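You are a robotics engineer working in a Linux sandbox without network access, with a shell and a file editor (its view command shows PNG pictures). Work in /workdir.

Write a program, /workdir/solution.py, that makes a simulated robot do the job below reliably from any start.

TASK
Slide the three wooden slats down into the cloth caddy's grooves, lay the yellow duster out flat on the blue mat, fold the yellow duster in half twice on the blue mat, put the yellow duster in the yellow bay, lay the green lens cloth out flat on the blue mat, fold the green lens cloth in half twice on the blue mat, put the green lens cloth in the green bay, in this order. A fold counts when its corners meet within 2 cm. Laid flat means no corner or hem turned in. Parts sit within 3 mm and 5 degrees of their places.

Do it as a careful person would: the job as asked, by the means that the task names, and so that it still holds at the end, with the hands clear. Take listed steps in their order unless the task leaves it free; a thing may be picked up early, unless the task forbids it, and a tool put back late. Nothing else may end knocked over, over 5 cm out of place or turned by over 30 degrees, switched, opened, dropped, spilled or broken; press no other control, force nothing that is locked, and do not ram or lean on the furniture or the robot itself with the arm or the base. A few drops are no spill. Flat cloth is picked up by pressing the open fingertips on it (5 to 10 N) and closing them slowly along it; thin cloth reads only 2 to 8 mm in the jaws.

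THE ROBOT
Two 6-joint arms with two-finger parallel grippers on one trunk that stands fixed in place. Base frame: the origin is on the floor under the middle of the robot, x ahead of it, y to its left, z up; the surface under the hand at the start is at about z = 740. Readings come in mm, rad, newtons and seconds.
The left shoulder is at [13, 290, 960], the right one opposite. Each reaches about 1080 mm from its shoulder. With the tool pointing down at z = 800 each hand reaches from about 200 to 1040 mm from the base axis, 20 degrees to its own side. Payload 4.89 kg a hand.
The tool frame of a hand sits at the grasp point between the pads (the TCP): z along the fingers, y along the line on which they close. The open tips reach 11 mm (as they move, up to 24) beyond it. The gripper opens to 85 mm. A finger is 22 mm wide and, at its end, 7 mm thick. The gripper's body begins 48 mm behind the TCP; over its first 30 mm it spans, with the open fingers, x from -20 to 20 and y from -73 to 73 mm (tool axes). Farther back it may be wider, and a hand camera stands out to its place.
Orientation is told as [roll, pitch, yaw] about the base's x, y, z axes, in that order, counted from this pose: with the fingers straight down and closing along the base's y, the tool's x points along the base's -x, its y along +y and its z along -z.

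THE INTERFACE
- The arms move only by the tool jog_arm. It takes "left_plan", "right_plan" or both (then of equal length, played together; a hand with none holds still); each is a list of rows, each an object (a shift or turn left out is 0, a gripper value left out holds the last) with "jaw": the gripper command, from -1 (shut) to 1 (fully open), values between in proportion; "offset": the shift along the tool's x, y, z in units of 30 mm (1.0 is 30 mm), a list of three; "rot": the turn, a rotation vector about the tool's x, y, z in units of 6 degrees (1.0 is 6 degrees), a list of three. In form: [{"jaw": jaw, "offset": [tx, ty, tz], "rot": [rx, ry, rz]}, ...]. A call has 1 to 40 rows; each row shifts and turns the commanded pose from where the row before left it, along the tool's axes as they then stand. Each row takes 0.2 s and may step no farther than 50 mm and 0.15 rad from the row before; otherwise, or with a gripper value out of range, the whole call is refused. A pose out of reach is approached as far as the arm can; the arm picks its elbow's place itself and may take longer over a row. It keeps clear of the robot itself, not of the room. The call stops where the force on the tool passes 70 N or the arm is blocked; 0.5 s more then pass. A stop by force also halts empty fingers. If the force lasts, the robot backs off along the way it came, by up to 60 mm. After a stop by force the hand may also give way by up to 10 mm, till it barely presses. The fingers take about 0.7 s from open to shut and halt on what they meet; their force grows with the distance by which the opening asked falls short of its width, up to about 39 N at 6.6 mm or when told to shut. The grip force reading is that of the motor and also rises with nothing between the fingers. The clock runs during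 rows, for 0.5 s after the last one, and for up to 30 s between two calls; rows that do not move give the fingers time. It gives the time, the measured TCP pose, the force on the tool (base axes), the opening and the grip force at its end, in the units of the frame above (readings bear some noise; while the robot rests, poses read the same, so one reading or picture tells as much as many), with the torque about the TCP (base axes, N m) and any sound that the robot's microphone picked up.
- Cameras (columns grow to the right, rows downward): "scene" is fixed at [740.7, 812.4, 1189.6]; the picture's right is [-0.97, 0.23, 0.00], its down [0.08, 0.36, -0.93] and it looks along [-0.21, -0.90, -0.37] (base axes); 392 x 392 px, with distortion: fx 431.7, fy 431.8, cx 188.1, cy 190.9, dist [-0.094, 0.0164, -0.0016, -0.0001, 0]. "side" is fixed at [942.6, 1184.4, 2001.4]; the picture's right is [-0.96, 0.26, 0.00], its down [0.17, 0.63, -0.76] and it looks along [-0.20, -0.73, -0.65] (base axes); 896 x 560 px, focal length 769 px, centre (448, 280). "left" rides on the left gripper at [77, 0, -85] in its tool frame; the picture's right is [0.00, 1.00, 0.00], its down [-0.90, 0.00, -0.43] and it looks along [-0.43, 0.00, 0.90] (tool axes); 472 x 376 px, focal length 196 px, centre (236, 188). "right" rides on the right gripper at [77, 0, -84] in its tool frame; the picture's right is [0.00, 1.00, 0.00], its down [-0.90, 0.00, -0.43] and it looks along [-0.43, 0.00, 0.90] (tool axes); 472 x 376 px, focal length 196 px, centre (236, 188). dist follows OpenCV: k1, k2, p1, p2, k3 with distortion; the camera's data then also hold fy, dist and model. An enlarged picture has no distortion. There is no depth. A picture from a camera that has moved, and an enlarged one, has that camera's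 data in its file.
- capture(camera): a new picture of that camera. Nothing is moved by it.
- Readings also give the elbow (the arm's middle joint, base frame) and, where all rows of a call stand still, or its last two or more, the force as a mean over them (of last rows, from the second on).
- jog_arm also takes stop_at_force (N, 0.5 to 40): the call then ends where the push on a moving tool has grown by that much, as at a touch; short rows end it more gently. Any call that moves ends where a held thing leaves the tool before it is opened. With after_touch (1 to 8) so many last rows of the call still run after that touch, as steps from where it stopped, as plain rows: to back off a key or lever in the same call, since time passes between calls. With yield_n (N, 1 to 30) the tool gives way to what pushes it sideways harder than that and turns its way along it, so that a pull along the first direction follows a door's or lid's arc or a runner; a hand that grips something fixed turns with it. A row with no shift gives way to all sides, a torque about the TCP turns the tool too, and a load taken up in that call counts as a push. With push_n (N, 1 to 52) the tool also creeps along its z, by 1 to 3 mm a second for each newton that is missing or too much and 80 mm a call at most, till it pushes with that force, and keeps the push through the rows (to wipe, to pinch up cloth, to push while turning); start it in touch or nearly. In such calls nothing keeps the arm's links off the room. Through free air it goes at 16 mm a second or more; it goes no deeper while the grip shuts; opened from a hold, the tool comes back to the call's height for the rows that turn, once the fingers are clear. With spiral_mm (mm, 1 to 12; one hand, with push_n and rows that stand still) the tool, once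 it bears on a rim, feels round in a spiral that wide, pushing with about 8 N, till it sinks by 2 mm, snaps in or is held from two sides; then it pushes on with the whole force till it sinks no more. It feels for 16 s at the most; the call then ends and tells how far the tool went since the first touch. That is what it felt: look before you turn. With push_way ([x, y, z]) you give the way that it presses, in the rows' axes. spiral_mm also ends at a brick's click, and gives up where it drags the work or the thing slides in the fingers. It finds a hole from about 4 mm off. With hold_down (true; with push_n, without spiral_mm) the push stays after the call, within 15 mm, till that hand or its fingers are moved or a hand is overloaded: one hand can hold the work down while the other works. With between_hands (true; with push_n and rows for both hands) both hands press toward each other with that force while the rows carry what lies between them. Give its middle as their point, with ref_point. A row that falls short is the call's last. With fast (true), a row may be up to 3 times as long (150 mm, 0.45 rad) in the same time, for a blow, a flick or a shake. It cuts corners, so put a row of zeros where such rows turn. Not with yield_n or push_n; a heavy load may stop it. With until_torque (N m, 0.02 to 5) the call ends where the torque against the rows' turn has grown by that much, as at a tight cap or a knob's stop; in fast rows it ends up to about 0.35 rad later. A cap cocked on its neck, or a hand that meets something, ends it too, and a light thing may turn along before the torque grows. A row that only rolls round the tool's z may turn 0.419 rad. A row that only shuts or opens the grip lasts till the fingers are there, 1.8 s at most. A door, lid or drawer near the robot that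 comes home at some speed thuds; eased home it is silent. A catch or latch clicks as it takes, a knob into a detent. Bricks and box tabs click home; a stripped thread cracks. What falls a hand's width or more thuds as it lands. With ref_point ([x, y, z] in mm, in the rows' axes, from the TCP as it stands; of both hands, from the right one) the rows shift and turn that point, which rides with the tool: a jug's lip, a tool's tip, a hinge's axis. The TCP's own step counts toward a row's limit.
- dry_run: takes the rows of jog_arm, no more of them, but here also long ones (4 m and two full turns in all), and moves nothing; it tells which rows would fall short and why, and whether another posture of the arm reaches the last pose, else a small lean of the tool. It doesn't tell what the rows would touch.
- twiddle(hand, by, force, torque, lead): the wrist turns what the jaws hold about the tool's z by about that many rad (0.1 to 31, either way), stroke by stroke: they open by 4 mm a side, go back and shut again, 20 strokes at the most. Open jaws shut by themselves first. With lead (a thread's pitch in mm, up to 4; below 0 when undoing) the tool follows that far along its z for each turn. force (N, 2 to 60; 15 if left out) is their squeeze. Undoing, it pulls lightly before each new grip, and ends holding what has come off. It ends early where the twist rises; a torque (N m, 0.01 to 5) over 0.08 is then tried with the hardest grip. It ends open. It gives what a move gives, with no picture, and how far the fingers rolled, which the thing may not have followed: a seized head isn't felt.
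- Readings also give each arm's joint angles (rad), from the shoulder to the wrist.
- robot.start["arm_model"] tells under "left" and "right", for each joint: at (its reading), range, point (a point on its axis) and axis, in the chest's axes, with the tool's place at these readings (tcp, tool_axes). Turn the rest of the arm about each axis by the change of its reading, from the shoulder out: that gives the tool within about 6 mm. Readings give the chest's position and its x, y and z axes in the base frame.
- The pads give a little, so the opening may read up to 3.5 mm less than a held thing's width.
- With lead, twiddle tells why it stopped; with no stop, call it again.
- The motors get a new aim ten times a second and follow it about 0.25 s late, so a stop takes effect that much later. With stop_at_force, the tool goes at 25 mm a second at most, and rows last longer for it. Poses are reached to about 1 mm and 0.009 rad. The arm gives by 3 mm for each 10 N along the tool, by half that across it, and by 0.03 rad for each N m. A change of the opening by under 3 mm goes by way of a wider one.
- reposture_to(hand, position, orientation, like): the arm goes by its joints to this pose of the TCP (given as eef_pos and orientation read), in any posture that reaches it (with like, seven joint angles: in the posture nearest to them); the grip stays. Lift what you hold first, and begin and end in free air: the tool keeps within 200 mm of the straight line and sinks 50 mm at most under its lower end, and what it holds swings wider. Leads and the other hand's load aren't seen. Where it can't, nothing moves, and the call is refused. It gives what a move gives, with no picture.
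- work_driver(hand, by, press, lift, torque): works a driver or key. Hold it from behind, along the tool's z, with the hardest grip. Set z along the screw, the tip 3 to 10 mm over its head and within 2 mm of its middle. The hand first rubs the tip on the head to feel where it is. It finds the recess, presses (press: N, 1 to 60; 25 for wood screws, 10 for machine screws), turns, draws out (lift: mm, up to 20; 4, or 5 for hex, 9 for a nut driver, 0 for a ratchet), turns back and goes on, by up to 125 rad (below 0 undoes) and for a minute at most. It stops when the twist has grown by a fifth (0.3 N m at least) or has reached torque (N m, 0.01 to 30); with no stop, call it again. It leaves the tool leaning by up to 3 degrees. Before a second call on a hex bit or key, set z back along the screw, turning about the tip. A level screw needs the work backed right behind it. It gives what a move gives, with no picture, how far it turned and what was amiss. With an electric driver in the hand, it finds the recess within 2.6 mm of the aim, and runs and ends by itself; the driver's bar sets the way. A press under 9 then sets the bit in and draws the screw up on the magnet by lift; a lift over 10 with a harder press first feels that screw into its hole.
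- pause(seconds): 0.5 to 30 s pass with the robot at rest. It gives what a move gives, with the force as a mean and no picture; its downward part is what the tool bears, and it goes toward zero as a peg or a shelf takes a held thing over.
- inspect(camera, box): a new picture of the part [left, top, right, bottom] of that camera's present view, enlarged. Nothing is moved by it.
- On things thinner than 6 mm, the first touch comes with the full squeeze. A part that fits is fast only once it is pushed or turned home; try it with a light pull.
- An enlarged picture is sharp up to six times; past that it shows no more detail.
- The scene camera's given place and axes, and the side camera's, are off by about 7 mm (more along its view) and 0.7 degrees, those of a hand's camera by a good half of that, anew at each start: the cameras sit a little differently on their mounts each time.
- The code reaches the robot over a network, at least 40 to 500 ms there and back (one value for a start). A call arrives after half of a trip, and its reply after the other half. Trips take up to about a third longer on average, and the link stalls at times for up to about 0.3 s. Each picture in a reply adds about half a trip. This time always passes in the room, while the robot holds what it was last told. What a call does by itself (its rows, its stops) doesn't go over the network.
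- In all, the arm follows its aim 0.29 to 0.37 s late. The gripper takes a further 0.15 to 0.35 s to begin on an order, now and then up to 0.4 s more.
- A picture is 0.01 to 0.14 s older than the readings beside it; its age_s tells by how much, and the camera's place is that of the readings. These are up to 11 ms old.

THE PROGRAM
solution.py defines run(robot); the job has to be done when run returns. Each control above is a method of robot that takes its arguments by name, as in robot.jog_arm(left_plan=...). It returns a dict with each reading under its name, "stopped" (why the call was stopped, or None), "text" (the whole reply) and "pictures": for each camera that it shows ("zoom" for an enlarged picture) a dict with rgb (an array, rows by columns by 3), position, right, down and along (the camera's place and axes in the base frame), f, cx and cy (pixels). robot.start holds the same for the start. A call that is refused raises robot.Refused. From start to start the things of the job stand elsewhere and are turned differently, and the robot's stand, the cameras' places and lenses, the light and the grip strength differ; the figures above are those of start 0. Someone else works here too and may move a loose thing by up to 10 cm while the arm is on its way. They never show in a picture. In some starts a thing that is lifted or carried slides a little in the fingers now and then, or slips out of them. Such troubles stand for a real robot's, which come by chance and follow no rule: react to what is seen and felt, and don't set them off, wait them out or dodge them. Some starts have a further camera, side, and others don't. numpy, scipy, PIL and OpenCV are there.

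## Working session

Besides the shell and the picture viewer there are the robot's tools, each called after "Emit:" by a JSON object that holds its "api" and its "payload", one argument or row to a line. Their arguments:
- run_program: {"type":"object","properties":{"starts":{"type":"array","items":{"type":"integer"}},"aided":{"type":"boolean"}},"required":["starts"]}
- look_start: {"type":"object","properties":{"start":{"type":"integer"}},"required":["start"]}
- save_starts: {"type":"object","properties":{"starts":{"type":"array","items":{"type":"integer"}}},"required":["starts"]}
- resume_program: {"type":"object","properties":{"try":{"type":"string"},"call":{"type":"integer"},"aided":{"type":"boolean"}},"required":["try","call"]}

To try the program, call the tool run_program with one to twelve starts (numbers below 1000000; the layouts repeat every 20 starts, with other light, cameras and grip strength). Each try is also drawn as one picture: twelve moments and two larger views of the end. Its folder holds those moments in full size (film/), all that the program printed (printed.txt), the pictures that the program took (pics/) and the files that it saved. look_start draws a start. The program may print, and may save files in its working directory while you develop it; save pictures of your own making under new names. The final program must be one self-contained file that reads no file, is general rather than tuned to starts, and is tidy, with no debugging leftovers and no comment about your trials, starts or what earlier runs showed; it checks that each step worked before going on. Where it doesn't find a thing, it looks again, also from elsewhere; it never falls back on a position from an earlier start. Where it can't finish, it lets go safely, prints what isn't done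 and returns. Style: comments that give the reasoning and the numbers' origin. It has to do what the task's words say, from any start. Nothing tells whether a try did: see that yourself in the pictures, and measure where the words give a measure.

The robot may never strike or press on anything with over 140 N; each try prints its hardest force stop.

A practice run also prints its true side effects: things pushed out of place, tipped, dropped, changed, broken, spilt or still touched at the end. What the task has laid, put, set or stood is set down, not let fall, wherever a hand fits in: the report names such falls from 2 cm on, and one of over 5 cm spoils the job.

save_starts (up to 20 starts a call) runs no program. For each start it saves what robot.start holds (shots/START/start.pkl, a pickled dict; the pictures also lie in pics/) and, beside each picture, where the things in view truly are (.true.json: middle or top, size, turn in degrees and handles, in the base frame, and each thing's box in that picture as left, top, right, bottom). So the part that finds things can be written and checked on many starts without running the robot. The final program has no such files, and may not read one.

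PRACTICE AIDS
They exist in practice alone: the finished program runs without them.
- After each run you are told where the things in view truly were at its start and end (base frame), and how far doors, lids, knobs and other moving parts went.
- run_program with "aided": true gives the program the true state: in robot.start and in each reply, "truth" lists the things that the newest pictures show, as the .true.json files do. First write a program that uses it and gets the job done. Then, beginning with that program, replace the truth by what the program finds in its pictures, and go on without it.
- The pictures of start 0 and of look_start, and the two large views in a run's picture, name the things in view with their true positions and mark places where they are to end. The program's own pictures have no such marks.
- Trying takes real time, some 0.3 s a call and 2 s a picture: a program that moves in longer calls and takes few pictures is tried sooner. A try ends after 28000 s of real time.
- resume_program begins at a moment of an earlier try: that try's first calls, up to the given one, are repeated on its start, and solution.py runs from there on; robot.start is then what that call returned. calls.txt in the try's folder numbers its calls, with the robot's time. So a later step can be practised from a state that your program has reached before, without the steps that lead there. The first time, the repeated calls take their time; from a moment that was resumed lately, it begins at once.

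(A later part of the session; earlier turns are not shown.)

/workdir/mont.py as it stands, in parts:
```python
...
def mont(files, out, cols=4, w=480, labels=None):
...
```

```bash
cd /workdir && ls runs | tail -30; cat t16.py; cat mont.py; cat ev.py; cat src/b_vision.py
```

```text
029_start126
029_start127
029_start129
029_start131
029_start132
029_start138
030_start140
030_start141
030_start142
030_start143
030_start144
030_start145
030_start146
030_start147
030_start148
030_start149
030_start151
030_start152
031_start160
031_start161
031_start162
031_start163
031_start164
031_start165
031_start166
031_start167
031_start168
031_start169
031_start170
031_start171
import glob,re,cv2,numpy as np,json
from scipy import ndimage
def measure(f):
    im=cv2.imread(f); rgb=im[...,::-1].astype(np.float32)
    hsv=cv2.cvtColor(im,cv2.COLOR_BGR2HSV); m=((hsv[...,0]<88)&(hsv[...,0]>12)&(hsv[...,1]>60)); m[380:]=0
    lab,n=ndimage.label(m); m=ndimage.binary_fill_holes(lab==lab[200,200]); depth=ndimage.distance_transform_edt(m)
    mark=ndimage.binary_dilation((im[...,0]>200)&(im[...,1]<60)&(im[...,2]>200),iterations=2)
    w=((depth>3.5)&~mark).astype(np.float32)
    l=np.log(rgb[...,:2].sum(-1)/1.15+5)*w; l=cv2.GaussianBlur(l,(0,0),1.6)/(cv2.GaussianBlur(w,(0,0),1.6)+1e-4)
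    s=100*np.hypot(*np.gradient(l)); ins=depth>14
    return [round(float((s[ins]>t).sum())) for t in (2,3,5)]
for folds in '21':
  out=[]
  for d in sorted(glob.glob('runs/029*')+glob.glob('runs/03[01]*')):
    L=[l for l in open(d+'/log.txt') if l.startswith('#')]
    for i,l in enumerate(L):
        if 'folded '+folds in l and int(l.split()[-1])<18 and ' pic ' in L[i-1] and (folds=='2' or 'FLAT' in ' '.join(L[i-5:i])):
            p=int(L[i-1].split()[2]); out.append('%s/%d:%s'%(d[-3:],p,measure(d+'/o%02d.png'%p)))
  print(folds,' '.join(out).replace(', ',','))
import sys, cv2, numpy as np
def mont(files, out, cols=4, w=480, labels=None):
    ims=[]
    for i,f in enumerate(files):
        im=cv2.imread(f) if isinstance(f,str) else f
        s=w/im.shape[1]
        im=cv2.resize(im,(w,int(im.shape[0]*s)),interpolation=cv2.INTER_AREA if s<1 else cv2.INTER_CUBIC)
        lab=labels[i] if labels else (f[-40:] if isinstance(f,str) else str(i))
        cv2.putText(im,lab,(3,13),cv2.FONT_HERSHEY_SIMPLEX,0.45,(255,255,255),1,cv2.LINE_AA)
        ims.append(im)
    h=max(i.shape[0] for i in ims)
    rows=(len(ims)+cols-1)//cols
    M=np.zeros((rows*h,cols*w,3),np.uint8)
    for i,im in enumerate(ims):
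        M[(i//cols)*h:(i//cols)*h+im.shape[0],(i%cols)*w:(i%cols+1)*w]=im
    cv2.imwrite(out,M)
if __name__=='__main__':
    mont(sys.argv[4:],sys.argv[1],int(sys.argv[2]),int(sys.argv[3]))
import sys,re,glob
for d in sorted(glob.glob('runs/%s*'%sys.argv[1])):
    out=[]
    for l in open(d+'/log.txt'):
        if not l.startswith('#'): continue
        m=re.match(r'#t=(\d+) (.*)',l); t,s=m.group(1),m.group(2)
        if s.startswith('spot'): out.append('\n   [%s]'%t)
        elif s.startswith('outline'):
            w=s.split(); out.append(('v' if w[1]=='down' else '')+'%d'%round(100*float(w[2])))
        elif s.startswith('pinched'):
            v=[float(x) for x in re.findall(r'[\d.]+',s.split(']')[-2])]
            out.append(('|' if len(v)==2 else '!') if min(v)>1.25 else 'x')
        elif s.startswith('FLAT'): out.append(' FLAT ')
        elif s.startswith('folded'): out.append(' F%s:%s '%(s.split()[1],s.split()[-1]))
        elif s.startswith('OPEN'): out.append('OPEN ')
        elif s.startswith('draw taut'): out.append('~')
        elif s.startswith('lying'): out.append('(%s)'%s.split()[-1])
        elif s.startswith('tip out'): out.append('^%s'%s.split()[3])
        elif s.startswith('rehang'): out.append('R')
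        elif s.startswith('IN BAY'): out.append(' BAY(%s,%s)@%s '%(s.split()[2],s.split()[3],t))
        elif s.startswith(('TROUBLE','NO ','FETCH','LOST','TRAVEL')): out.append(' <%s> '%s[:22].strip())
    print(d[5:],''.join(out))


# ---------------------------------------------------------------- seeing

FREE_ROWS = 204                     # above this row a hand's picture never shows its fingers
MIDDLE_BOX = (108, 0, 364, FREE_ROWS)   # that band's middle, in the picture's own proportions
UNSEEN, MAT, YELLOW, GREEN, WOOD, WHITE, OTHER = range(7)


def chroma(rgb):
    """log(R/G) and log(B/G): a shadow hardly changes them."""
    rgb = np.asarray(rgb, np.float32) + 3.0
    return np.log(rgb[..., 0] / rgb[..., 1]), np.log(rgb[..., 2] / rgb[..., 1])


def colour_classes(rgb):
    """Limits lie halfway between the clusters of (log R/G, log B/G), which a colour cast
    shifts by about 0.1: mat (-0.3, 0.15), yellow (0.23, -1.0 to -1.6), green (-0.55, -0.5),
    wood (0.35, -0.4), white (0.05, -0.13)."""
    u, v = chroma(rgb)
    label = np.full(u.shape, OTHER, np.uint8)
    label[(np.abs(u - 0.02) < 0.14) & (v < 0.03) & (v > -0.45) & (rgb.max(axis=-1) > 60)] = WHITE
    label[(u < -0.06) & (v - u > 0.12) & (v > -0.2)] = MAT
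    label[(u > 0.16) & (u < 0.7) & (v < -0.15) & (v < -0.55 * u)] = WOOD
    label[(u > -0.1) & (v < -0.4) & (v < -0.2 - 2.1 * u)] = YELLOW
    label[(u < -0.22) & (v < -0.2)] = GREEN
    return label


class View:
    """A hand camera's picture. `mount` is how the camera really sits against its given place:
    a shift (mm) and a turn (rad) in the camera's own axes."""

    def __init__(self, picture, mount, crop, balance=(1, 1, 1)):
        rgb = picture["rgb"][:FREE_ROWS] if crop else picture["rgb"]
        self.rgb = cv2.GaussianBlur(rgb.astype(np.float32), (0, 0), 0.6) * np.float32(balance)
        self.f, self.cx, self.cy = picture["f"], picture["cx"], picture["cy"]
        self.given_place = np.array(picture["position"], float)
        axes = np.array([picture["right"], picture["down"], picture["along"]], float).T
        self.given_axes = Rotation.from_matrix(axes).as_matrix()
        self.remount(mount)

    def remount(self, mount):
        self.place = self.given_place + self.given_axes @ mount[:3]
        self.axes = self.given_axes @ turn(mount[3:])

    def project(self, points):
        """Array indices (column, row); a pixel's middle is half a pixel past its index."""
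        local = (np.asarray(points, float) - self.place) @ self.axes
        depth = np.maximum(local[..., 2], 1e-3)
        return np.stack([self.cx - 0.5 + self.f * local[..., 0] / depth,
                         self.cy - 0.5 + self.f * local[..., 1] / depth], axis=-1)

    def rays(self, pixels):
        pixels = np.asarray(pixels, float)
        local = np.stack([(pixels[..., 0] + 0.5 - self.cx) / self.f,
                          (pixels[..., 1] + 0.5 - self.cy) / self.f,
                          np.ones(pixels.shape[:-1])], axis=-1)
        return local @ self.axes.T

    def on_level(self, pixels, z):
        rays = self.rays(pixels)
        return self.place + rays * ((z - self.place[2]) / rays[..., 2])[..., None]

    def sample(self, pixels):
        """Colours at a 2-D array of pixels, and which of them lie in the picture."""
        pixels = np.asarray(pixels, np.float32)
        h, w = self.rgb.shape[:2]
        inside = ((pixels[..., 0] >= 0.5) & (pixels[..., 0] <= w - 1.5)
                  & (pixels[..., 1] >= 0.5) & (pixels[..., 1] <= h - 1.5))
        return cv2.remap(self.rgb, pixels[..., 0], pixels[..., 1], cv2.INTER_LINEAR), inside

    def classes_at(self, points):
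        rgb, inside = self.sample(self.project(points))
        return np.where(inside, colour_classes(rgb), UNSEEN).astype(np.uint8)

    def crossings(self, points, outward, reach, inner, outer):
        """Looks along `outward` through each point (3-D) for the nearest change from colour class
        `inner` to one of `outer`. Returns the points' indices and the changes' pixels."""
        steps = np.linspace(-reach, reach, 41)
        pixels = self.project(points[:, None] + steps[None, :, None] * outward[:, None])
        rgb, inside = self.sample(pixels)
        label = np.where(inside, colour_classes(rgb), UNSEEN)
        found, where = [], []
        for i in np.flatnonzero(inside[:, 20]):
            edges = np.flatnonzero(np.diff(np.r_[0, label[i] == inner, 0]))
            runs = [(a, b - 1) for a, b in zip(edges[::2], edges[1::2]) if b - a >= 4 and b <= 37]
            if not runs:
                continue
            first, last = min(runs, key=lambda run: abs(run[1] - 20))
            # The edge is where the colour is halfway between those 2.5 px to either side.
            span = int(np.clip(round(2.5 / max(norm(pixels[i, 1] - pixels[i, 0]), 1e-6)), 2, 14))
            lo, hi = max(last - span, first), min(last + span + 1, 40)
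            if label[i, hi] not in outer:
                continue
            light = rgb[i, lo:hi + 1] ** 2.2 - rgb[i, lo] ** 2.2    # blur mixes light, not grey levels
            share = light @ light[-1] / (light[-1] @ light[-1] + 1e-6)
            k = int(np.argmax(share >= 0.5))
            if k == 0:
                continue
            s = (0.5 - share[k - 1]) / (share[k] - share[k - 1])
            found.append(i)
            where.append(pixels[i, lo + k - 1] + s * (pixels[i, lo + k] - pixels[i, lo + k - 1]))
        return np.array(found, int), np.array(where, float).reshape(-1, 2)


class Grid:
    """A level patch of the table as an image: rows run along x, columns along y."""

    def __init__(self, low, high, cell):
        self.low, self.cell = np.array(low, float), float(cell)
        self.shape = tuple(np.ceil((np.array(high) - self.low) / cell).astype(int))

    @classmethod
    def around(cls, middle, half, cell):
        return cls(np.array(middle[:2]) - half, np.array(middle[:2]) + half, cell)

    def points(self, z):
        i, j = np.indices(self.shape)
        return np.stack([self.low[0] + i * self.cell, self.low[1] + j * self.cell,
                         np.full(self.shape, float(z))], axis=-1)

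    def xy(self, index):
        return self.low + np.asarray(index, float) * self.cell

    def index(self, xy):
        return (np.asarray(xy, float) - self.low) / self.cell

    def value(self, image, xy):
        i = np.rint(self.index(xy)).astype(int)
        return image[np.clip(i[..., 0], 0, self.shape[0] - 1), np.clip(i[..., 1], 0, self.shape[1] - 1)]

    def classes(self, views, z):
        """Each cell's colour class at height z, from the view that looks down on it most steeply."""
        points = self.points(z)
        label = np.zeros(self.shape, np.uint8)
        best = np.full(self.shape, np.inf)
        for view in views:
            seen = view.classes_at(points)
            slant = np.hypot(*(points[..., :2] - view.place[:2]).transpose(2, 0, 1)) / (view.place[2] - z)
            better = (seen != UNSEEN) & (slant < best)
            label[better], best[better] = seen[better], slant[better]
        return label

    def blobs(self, mask, least):
        """The mask's connected parts of at least `least` mm^2, largest first."""
        parts, count = ndimage.label(mask)
        areas = ndimage.sum(mask, parts, np.arange(1, count + 1)) * self.cell ** 2
        return [parts == k + 1 for k in np.argsort(-areas) if areas[k] >= least]

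    def box(self, mask):
        """The smallest rectangle round a mask: middle, long side, short side, the long side's heading."""
        (x, y), (a, b), degrees = cv2.minAreaRect(self.xy(np.argwhere(mask)).astype(np.float32))
        angle = math.radians(degrees) + (0 if a >= b else math.pi / 2)
        return np.array([x, y]), max(a, b) + self.cell, min(a, b) + self.cell, wrap(angle, math.pi)


def opened(mask, cells):
    return cv2.morphologyEx(mask.astype(np.uint8), cv2.MORPH_OPEN,
                            cv2.getStructuringElement(cv2.MORPH_ELLIPSE, (cells, cells))) > 0


def closed(mask, cells):
    return cv2.morphologyEx(mask.astype(np.uint8), cv2.MORPH_CLOSE,
                            cv2.getStructuringElement(cv2.MORPH_ELLIPSE, (cells, cells))) > 0


def grown(mask, cells):
    return ndimage.distance_transform_edt(~mask) <= cells
```

```bash
cd /workdir && python3 mont.py v/m.png 4 420 $(ls runs/030*/o*_bay.png) && grep -h "IN BAY" runs/030*/log.txt; ls runs/030*/o*_bay.png
```

```text
#t=372 IN BAY 0 0.094 TRUE d[127 132 132 133 181 190] z[20 22 18  5] top 30.0
#t=829 IN BAY 0 0.141 TRUE d[108 126 134 142 175 182] z[ 6 25 19 19] top 33.0
#t=1394 IN BAY 0 0.092 TRUE d[118 132 133 137 182 186] z[ 6 12 26 26] top 46.0
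#t=378 IN BAY 0 0.065 TRUE d[123 130 138 146 188 192] z[16 16  5 17] top 33.0
#t=938 IN BAY 0 0.228 TRUE d[110 135 138 148 188 188] z[ 7 12 15 14] top 38.0
#t=1368 IN BAY 0 0.421 TRUE d[ 93 119 122 133 162 167] z[10 17  9 12] top 57.0
#t=445 IN BAY 2475 0.238 TRUE d[ 69 113 194 197 200 229] z[ 5 66 41 15] top 70.0
#t=386 IN BAY 0 0.026 TRUE d[101 132 136 136 169 188] z[ 6 18 23 15] top 32.0
#t=1083 IN BAY 0 0.181 TRUE d[116 127 137 145 184 189] z[12 14 15 15] top 40.0
#t=304 IN BAY 0 0.317 TRUE d[102 115 121 129 160 163] z[10 18 12 48] top 60.0
#t=1159 IN BAY 0 0.098 TRUE d[113 126 133 134 179 179] z[16 19  5  5] top 59.0
#t=1329 IN BAY 0 0.134 TRUE d[120 126 141 144 183 193] z[ 7 10  9 20] top 39.0
runs/030_start140/o11_bay.png
runs/030_start141/o22_bay.png
runs/030_start141/o42_bay.png
runs/030_start142/o09_bay.png
runs/030_start142/o29_bay.png
runs/030_start142/o43_bay.png
runs/030_start143/o13_bay.png
runs/030_start145/o11_bay.png
runs/030_start146/o32_bay.png
runs/030_start147/o09_bay.png
runs/030_start147/o39_bay.png
runs/030_start148/o41_bay.png
```

View /workdir/v/m.png

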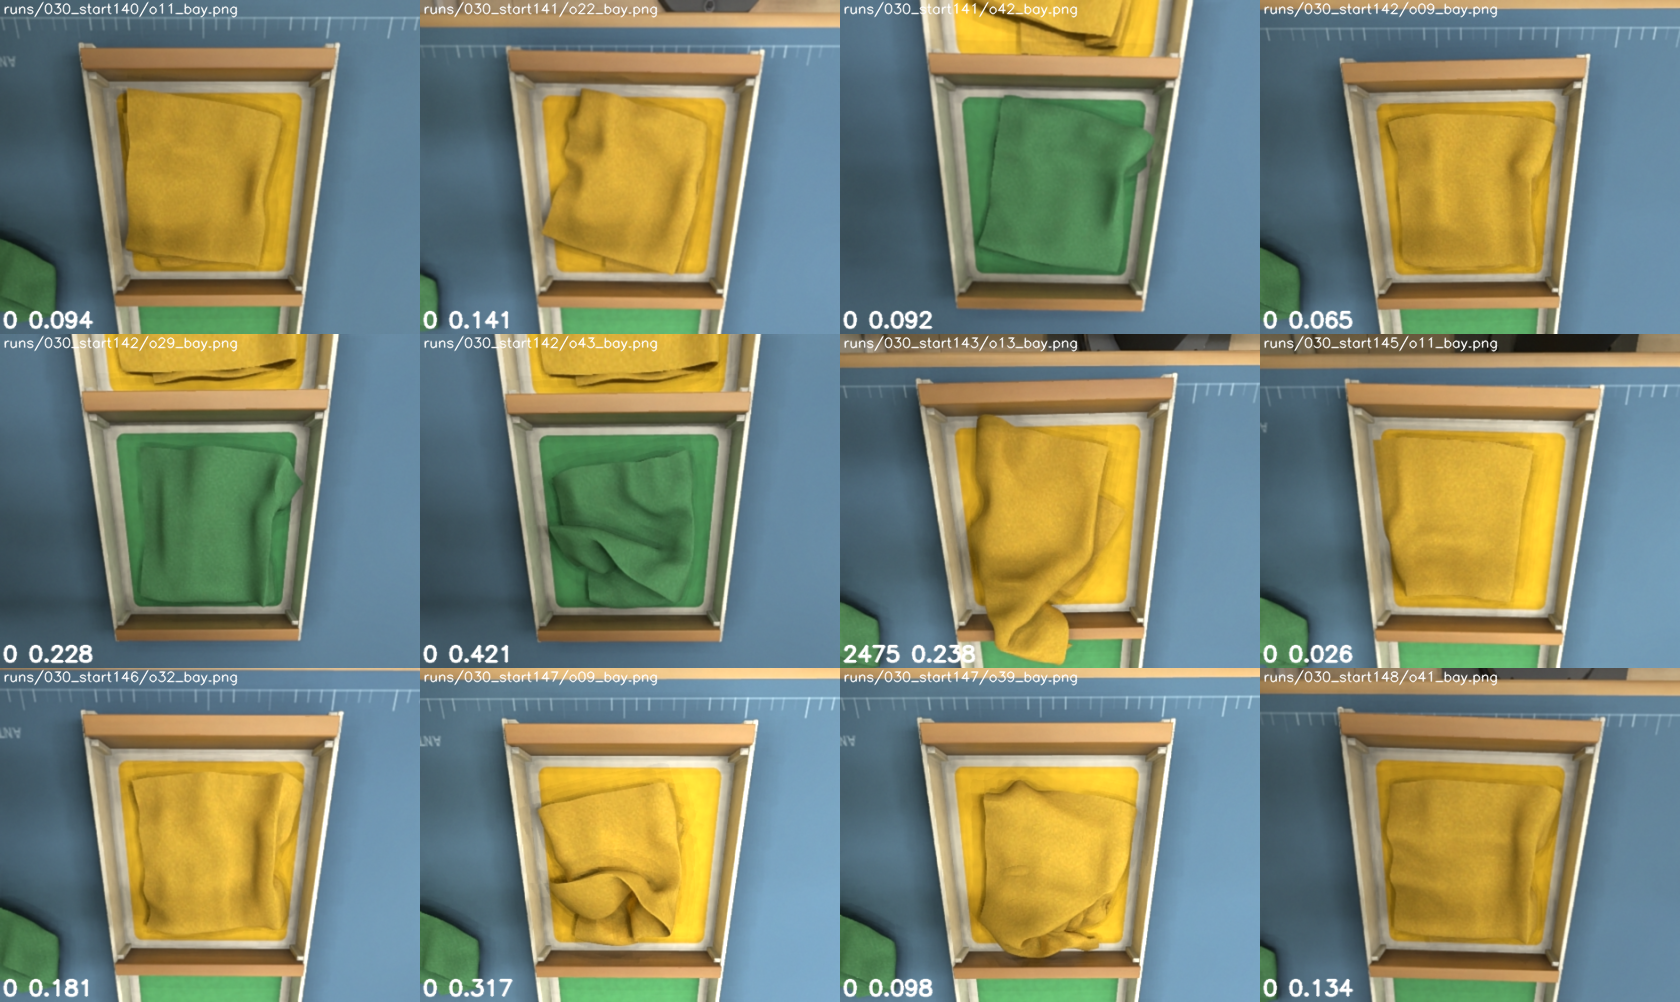

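```bash
cd /workdir && ls runs/030_start140/ runs/030_start140/pics | head -100 | tr '\n' ' '; echo; head -30 runs/030_start140/calls.txt | cut -c1-200; grep -E "calibrated|caddy|stow" runs/030_start140/log.txt; cat src/c_things.py | head -60; cat dev.py
```

```text
runs/030_start140/: calls.txt film film.png log.txt o01.png o02.png o03.png o04.png o05.png o06.png o07_v.png o08.png o09_grip.png o10_carry.png o11_bay.png o12.png o13.png o14.png o15.png o16.png o17.png o18.png o19.png o20.png o21.png o22.png o23.png o24.png o25.png o26.png o27.png o28.png o29.png o30.png o31.png o32.png o33.png o34.png o35.png o36.png o37.png o38.png o39.png o40.png o41.png pics printed.txt solution.py  runs/030_start140/pics: 000_left.json 000_left.png 000_right.json 000_right.png 000_scene.json 000_scene.png 000_side.json 000_side.png 002_left.json 002_left.png 003_right.json 003_right.png 006_left.json 006_left.png 007_right.json 007_right.png 009_left.json 009_left.png 012_left.json 012_left.png 014_right.json 014_right.png 017_right.json 017_right.png 019_right.json 019_right.png 022_right.json 022_right.png 024_right.json 024_right.png 027_zoom.json 027_zoom.png 029_right.json 029_right.png 033_zoom.json 033_zoom.png 037_right.json 037_right.png 038_zoom.json 038_zoom.png 050_zoom.json 050_zoom.png 052_right.json 052_right.png 057_zoom.json 057_zoom.png 061_right.json 061_right.png 062_zoom.json 
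1 2.6 s jog_arm
2 2.7 s capture
3 2.8 s capture
4 5.4 s jog_arm
5 5.5 s capture
6 5.6 s capture
7 9.9 s jog_arm
8 10.0 s capture
9 13.8 s jog_arm
10 13.9 s capture
11 18.5 s jog_arm
12 18.6 s capture
13 21.0 s jog_arm
14 21.1 s capture
15 24.9 s jog_arm
16 24.9 s capture
17 28.8 s jog_arm
18 28.8 s capture
19 31.2 s jog_arm
20 31.3 s capture
21 38.4 s jog_arm
22 38.5 s inspect
23 40.6 s jog_arm
24 40.7 s capture
25 43.0 s jog_arm
26 44.8 s jog_arm
27 44.8 s inspect
28 46.6 s jog_arm
29 51.2 s jog_arm
30 51.2 s capture
#t=31 calibrated right [ 635.6 -199.1] -0.07 [0.3 1.6 0.7] [-0.1 -0.1  0.2] 0.2
#t=31 calibrated left [ 635.6 -199.1] -0.07 [ 3.5 -5.3 -0.6] [-0.6 -0.2 -0.1] 0.31
#t=51 caddy [ 635.4 -199.1] -0.03 0.12
#t=79 caddy [ 635.9 -197.2] 0.27 0.31
#t=104 caddy [ 636.5 -196. ] 0.13 0.23
#t=126 caddy [ 637.3 -194.6] -0.09 0.27
#t=344 caddy [ 637.4 -195.2] -0.12 0.11
#t=344 stow 32 -0.009228806930813516 {'right': -2.220446049250313e-16} {'right': 0.0} -1.5728174114082585 {'right': 0.0}


# ---------------------------------------------------------------- mat, caddy and slats

TABLE_Z = 740.0                     # from the robot's description
# The caddy and the slats, as measured on the things themselves (mm).
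CADDY_LONG, CADDY_WIDE, CADDY_HIGH, CADDY_FLOOR = 398.0, 188.0, 40.0, 4.0
BAY_PITCH, BAY, LINER = 188.0, 176.0, 160.0     # groove to groove; side of a bay; side of its coloured liner
SLAT_LONG, SLAT_THICK, SLAT_HIGH = 179.0, 12.0, 46.0
FLOOR_Z, RIM_Z = TABLE_Z + CADDY_FLOOR, TABLE_Z + CADDY_HIGH
WHOLE_TABLE = Grid((100, -800), (1100, 900), 3.0)


class Mat:
    def __init__(self, middle, long, wide, angle):
        self.middle, self.long, self.wide = middle, long, wide
        self.along = way(angle) * np.sign(way(angle)[1])    # toward the robot's left
        self.across = -left_of(self.along)                  # away from the robot

    def room(self, xy):
        """How far points lie inside the mat's edge."""
        d = np.asarray(xy)[..., :2] - self.middle
        return np.minimum(self.long / 2 - np.abs(d @ self.along), self.wide / 2 - np.abs(d @ self.across))


class Caddy:
    def __init__(self, middle, angle):
        self.middle, self.angle = np.array(middle, float), float(angle)
        self.along = way(angle)                 # from the yellow bay to the green one
        self.across = left_of(self.along)

    def bay(self, colour):
        return self.middle + self.along * BAY_PITCH / 2 * (1 if colour == GREEN else -1)

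    def groove(self, k):
        """The middle of the pair of grooves k = -1, 0 or 1."""
        return self.middle + self.along * BAY_PITCH * k

    def distance(self, xy):
        """How far points lie outside the caddy (below 0 inside)."""
        d = np.asarray(xy)[..., :2] - self.middle
        return np.maximum(np.abs(d @ self.along) - CADDY_LONG / 2, np.abs(d @ self.across) - CADDY_WIDE / 2)


def find_mat(views):
    parts = WHOLE_TABLE.blobs(opened(WHOLE_TABLE.classes(views, TABLE_Z) == MAT, 3), 30000)
    return Mat(*WHOLE_TABLE.box(np.any(parts, axis=0))) if parts else None


def find_caddy(views, mat):
    """A yellow and a green patch, one bay apart, with white between and beside them."""
    grid = WHOLE_TABLE
    label = grid.classes(views, FLOOR_Z)
    on_mat = mat.room(grid.points(0)) > -40
    patches = {c: [grid.box(b)[0] for b in grid.blobs(opened((label == c) & on_mat, 5), 0.4 * LINER ** 2)]
               for c in (YELLOW, GREEN)}
    for yellow in patches[YELLOW]:
        for green in patches[GREEN]:
            if abs(norm(green - yellow) - BAY_PITCH) < 25:
                return Caddy((yellow + green) / 2, heading(green - yellow))
import glob, json, os, pickle, numpy as np, cv2
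from mont import mont
def load(*mods):
    g={}
    for m in mods: exec(compile(open(f'/workdir/src/{m}.py').read(),m,'exec'),g)
    return g
def pic(f):
    d=json.load(open(f[:-4]+'.json')); d['rgb']=cv2.imread(f)[...,::-1].copy(); return d
def things(start): return json.load(open(f'/workdir/shots/{start%20}/pics/000_side.true.json'))['things']
PAL=np.array([[0,0,0],[160,90,40],[0,220,255],[60,200,60],[40,90,170],[255,255,255],[200,0,200]],np.uint8)
def site_of(g,path):
    d=pickle.load(open(path,'rb'))
    mat=g['Mat'].__new__(g['Mat']); vars(mat).update(d['mat'])
    return d,mat,g['Caddy'](*d['caddy'])
def draw_outline(g,o,extra=(),half=200):
    G=g['Grid'].around(o.middle,half,half/250)
    rgb,_=o.view.sample(o.view.project(G.points(741.5)))
    im=np.ascontiguousarray(np.clip(rgb*1.15,0,255).astype(np.uint8)[...,::-1])
    P=lambda xy: tuple(int(round(v)) for v in G.index(xy)[::-1])
    for p in o.rim[::2]: cv2.circle(im,P(p),0,(255,255,255),-1)
    for c in o.corners:
        cv2.circle(im,P(c.tip),4,(0,0,255),1)
        cv2.putText(im,'%.1f %d/%d'%(c.doubt,o.smooth_run(c,1,300),o.smooth_run(c,-1,300)),tuple(np.array(P(c.tip))+[-30,-8]),cv2.FONT_HERSHEY_SIMPLEX,0.45,(255,255,255),1,cv2.LINE_AA)
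    for p in extra: cv2.circle(im,P(p),6,(255,0,255),2)
    return im
```

```bash
cd /workdir && cat > t17.py <<'E'
import glob,cv2,numpy as np
from mont import mont
ims=[]
for f in sorted(glob.glob('runs/030*/o*_bay.png')):
    im=cv2.imread(f); rgb=im[...,::-1].astype(np.float32)/1.3
    H,W=im.shape[:2]
    c=rgb[int(H*.1):int(H*.92),int(W*.2):int(W*.82)]
    b=cv2.GaussianBlur(c,(0,0),2.0)+3
    u,v=np.log(b[...,0]/b[...,1]),np.log(b[...,2]/b[...,1])
    ch=u if u[c.shape[0]//2,c.shape[1]//2]<-0.2 else v
    m=np.median(ch[c.shape[0]//2-40:c.shape[0]//2+40,c.shape[1]//2-40:c.shape[1]//2+40])
    A=np.clip(128+(ch-m)*350,0,255).astype(np.uint8)
    l=cv2.GaussianBlur(np.log(c[...,:2].sum(-1)+5),(0,0),1.6*W/420*1.05)
    s=100*np.hypot(*np.gradient(l))*W/420*1.05
    B=cv2.applyColorMap(np.clip(s*25,0,255).astype(np.uint8),cv2.COLORMAP_JET)
    ims.append(np.hstack([np.dstack([A]*3),B]))
print(im.shape)
mont(ims,'v/m.png',3,560)
E
python3 t17.py
```

```text
(376, 472, 3)
```

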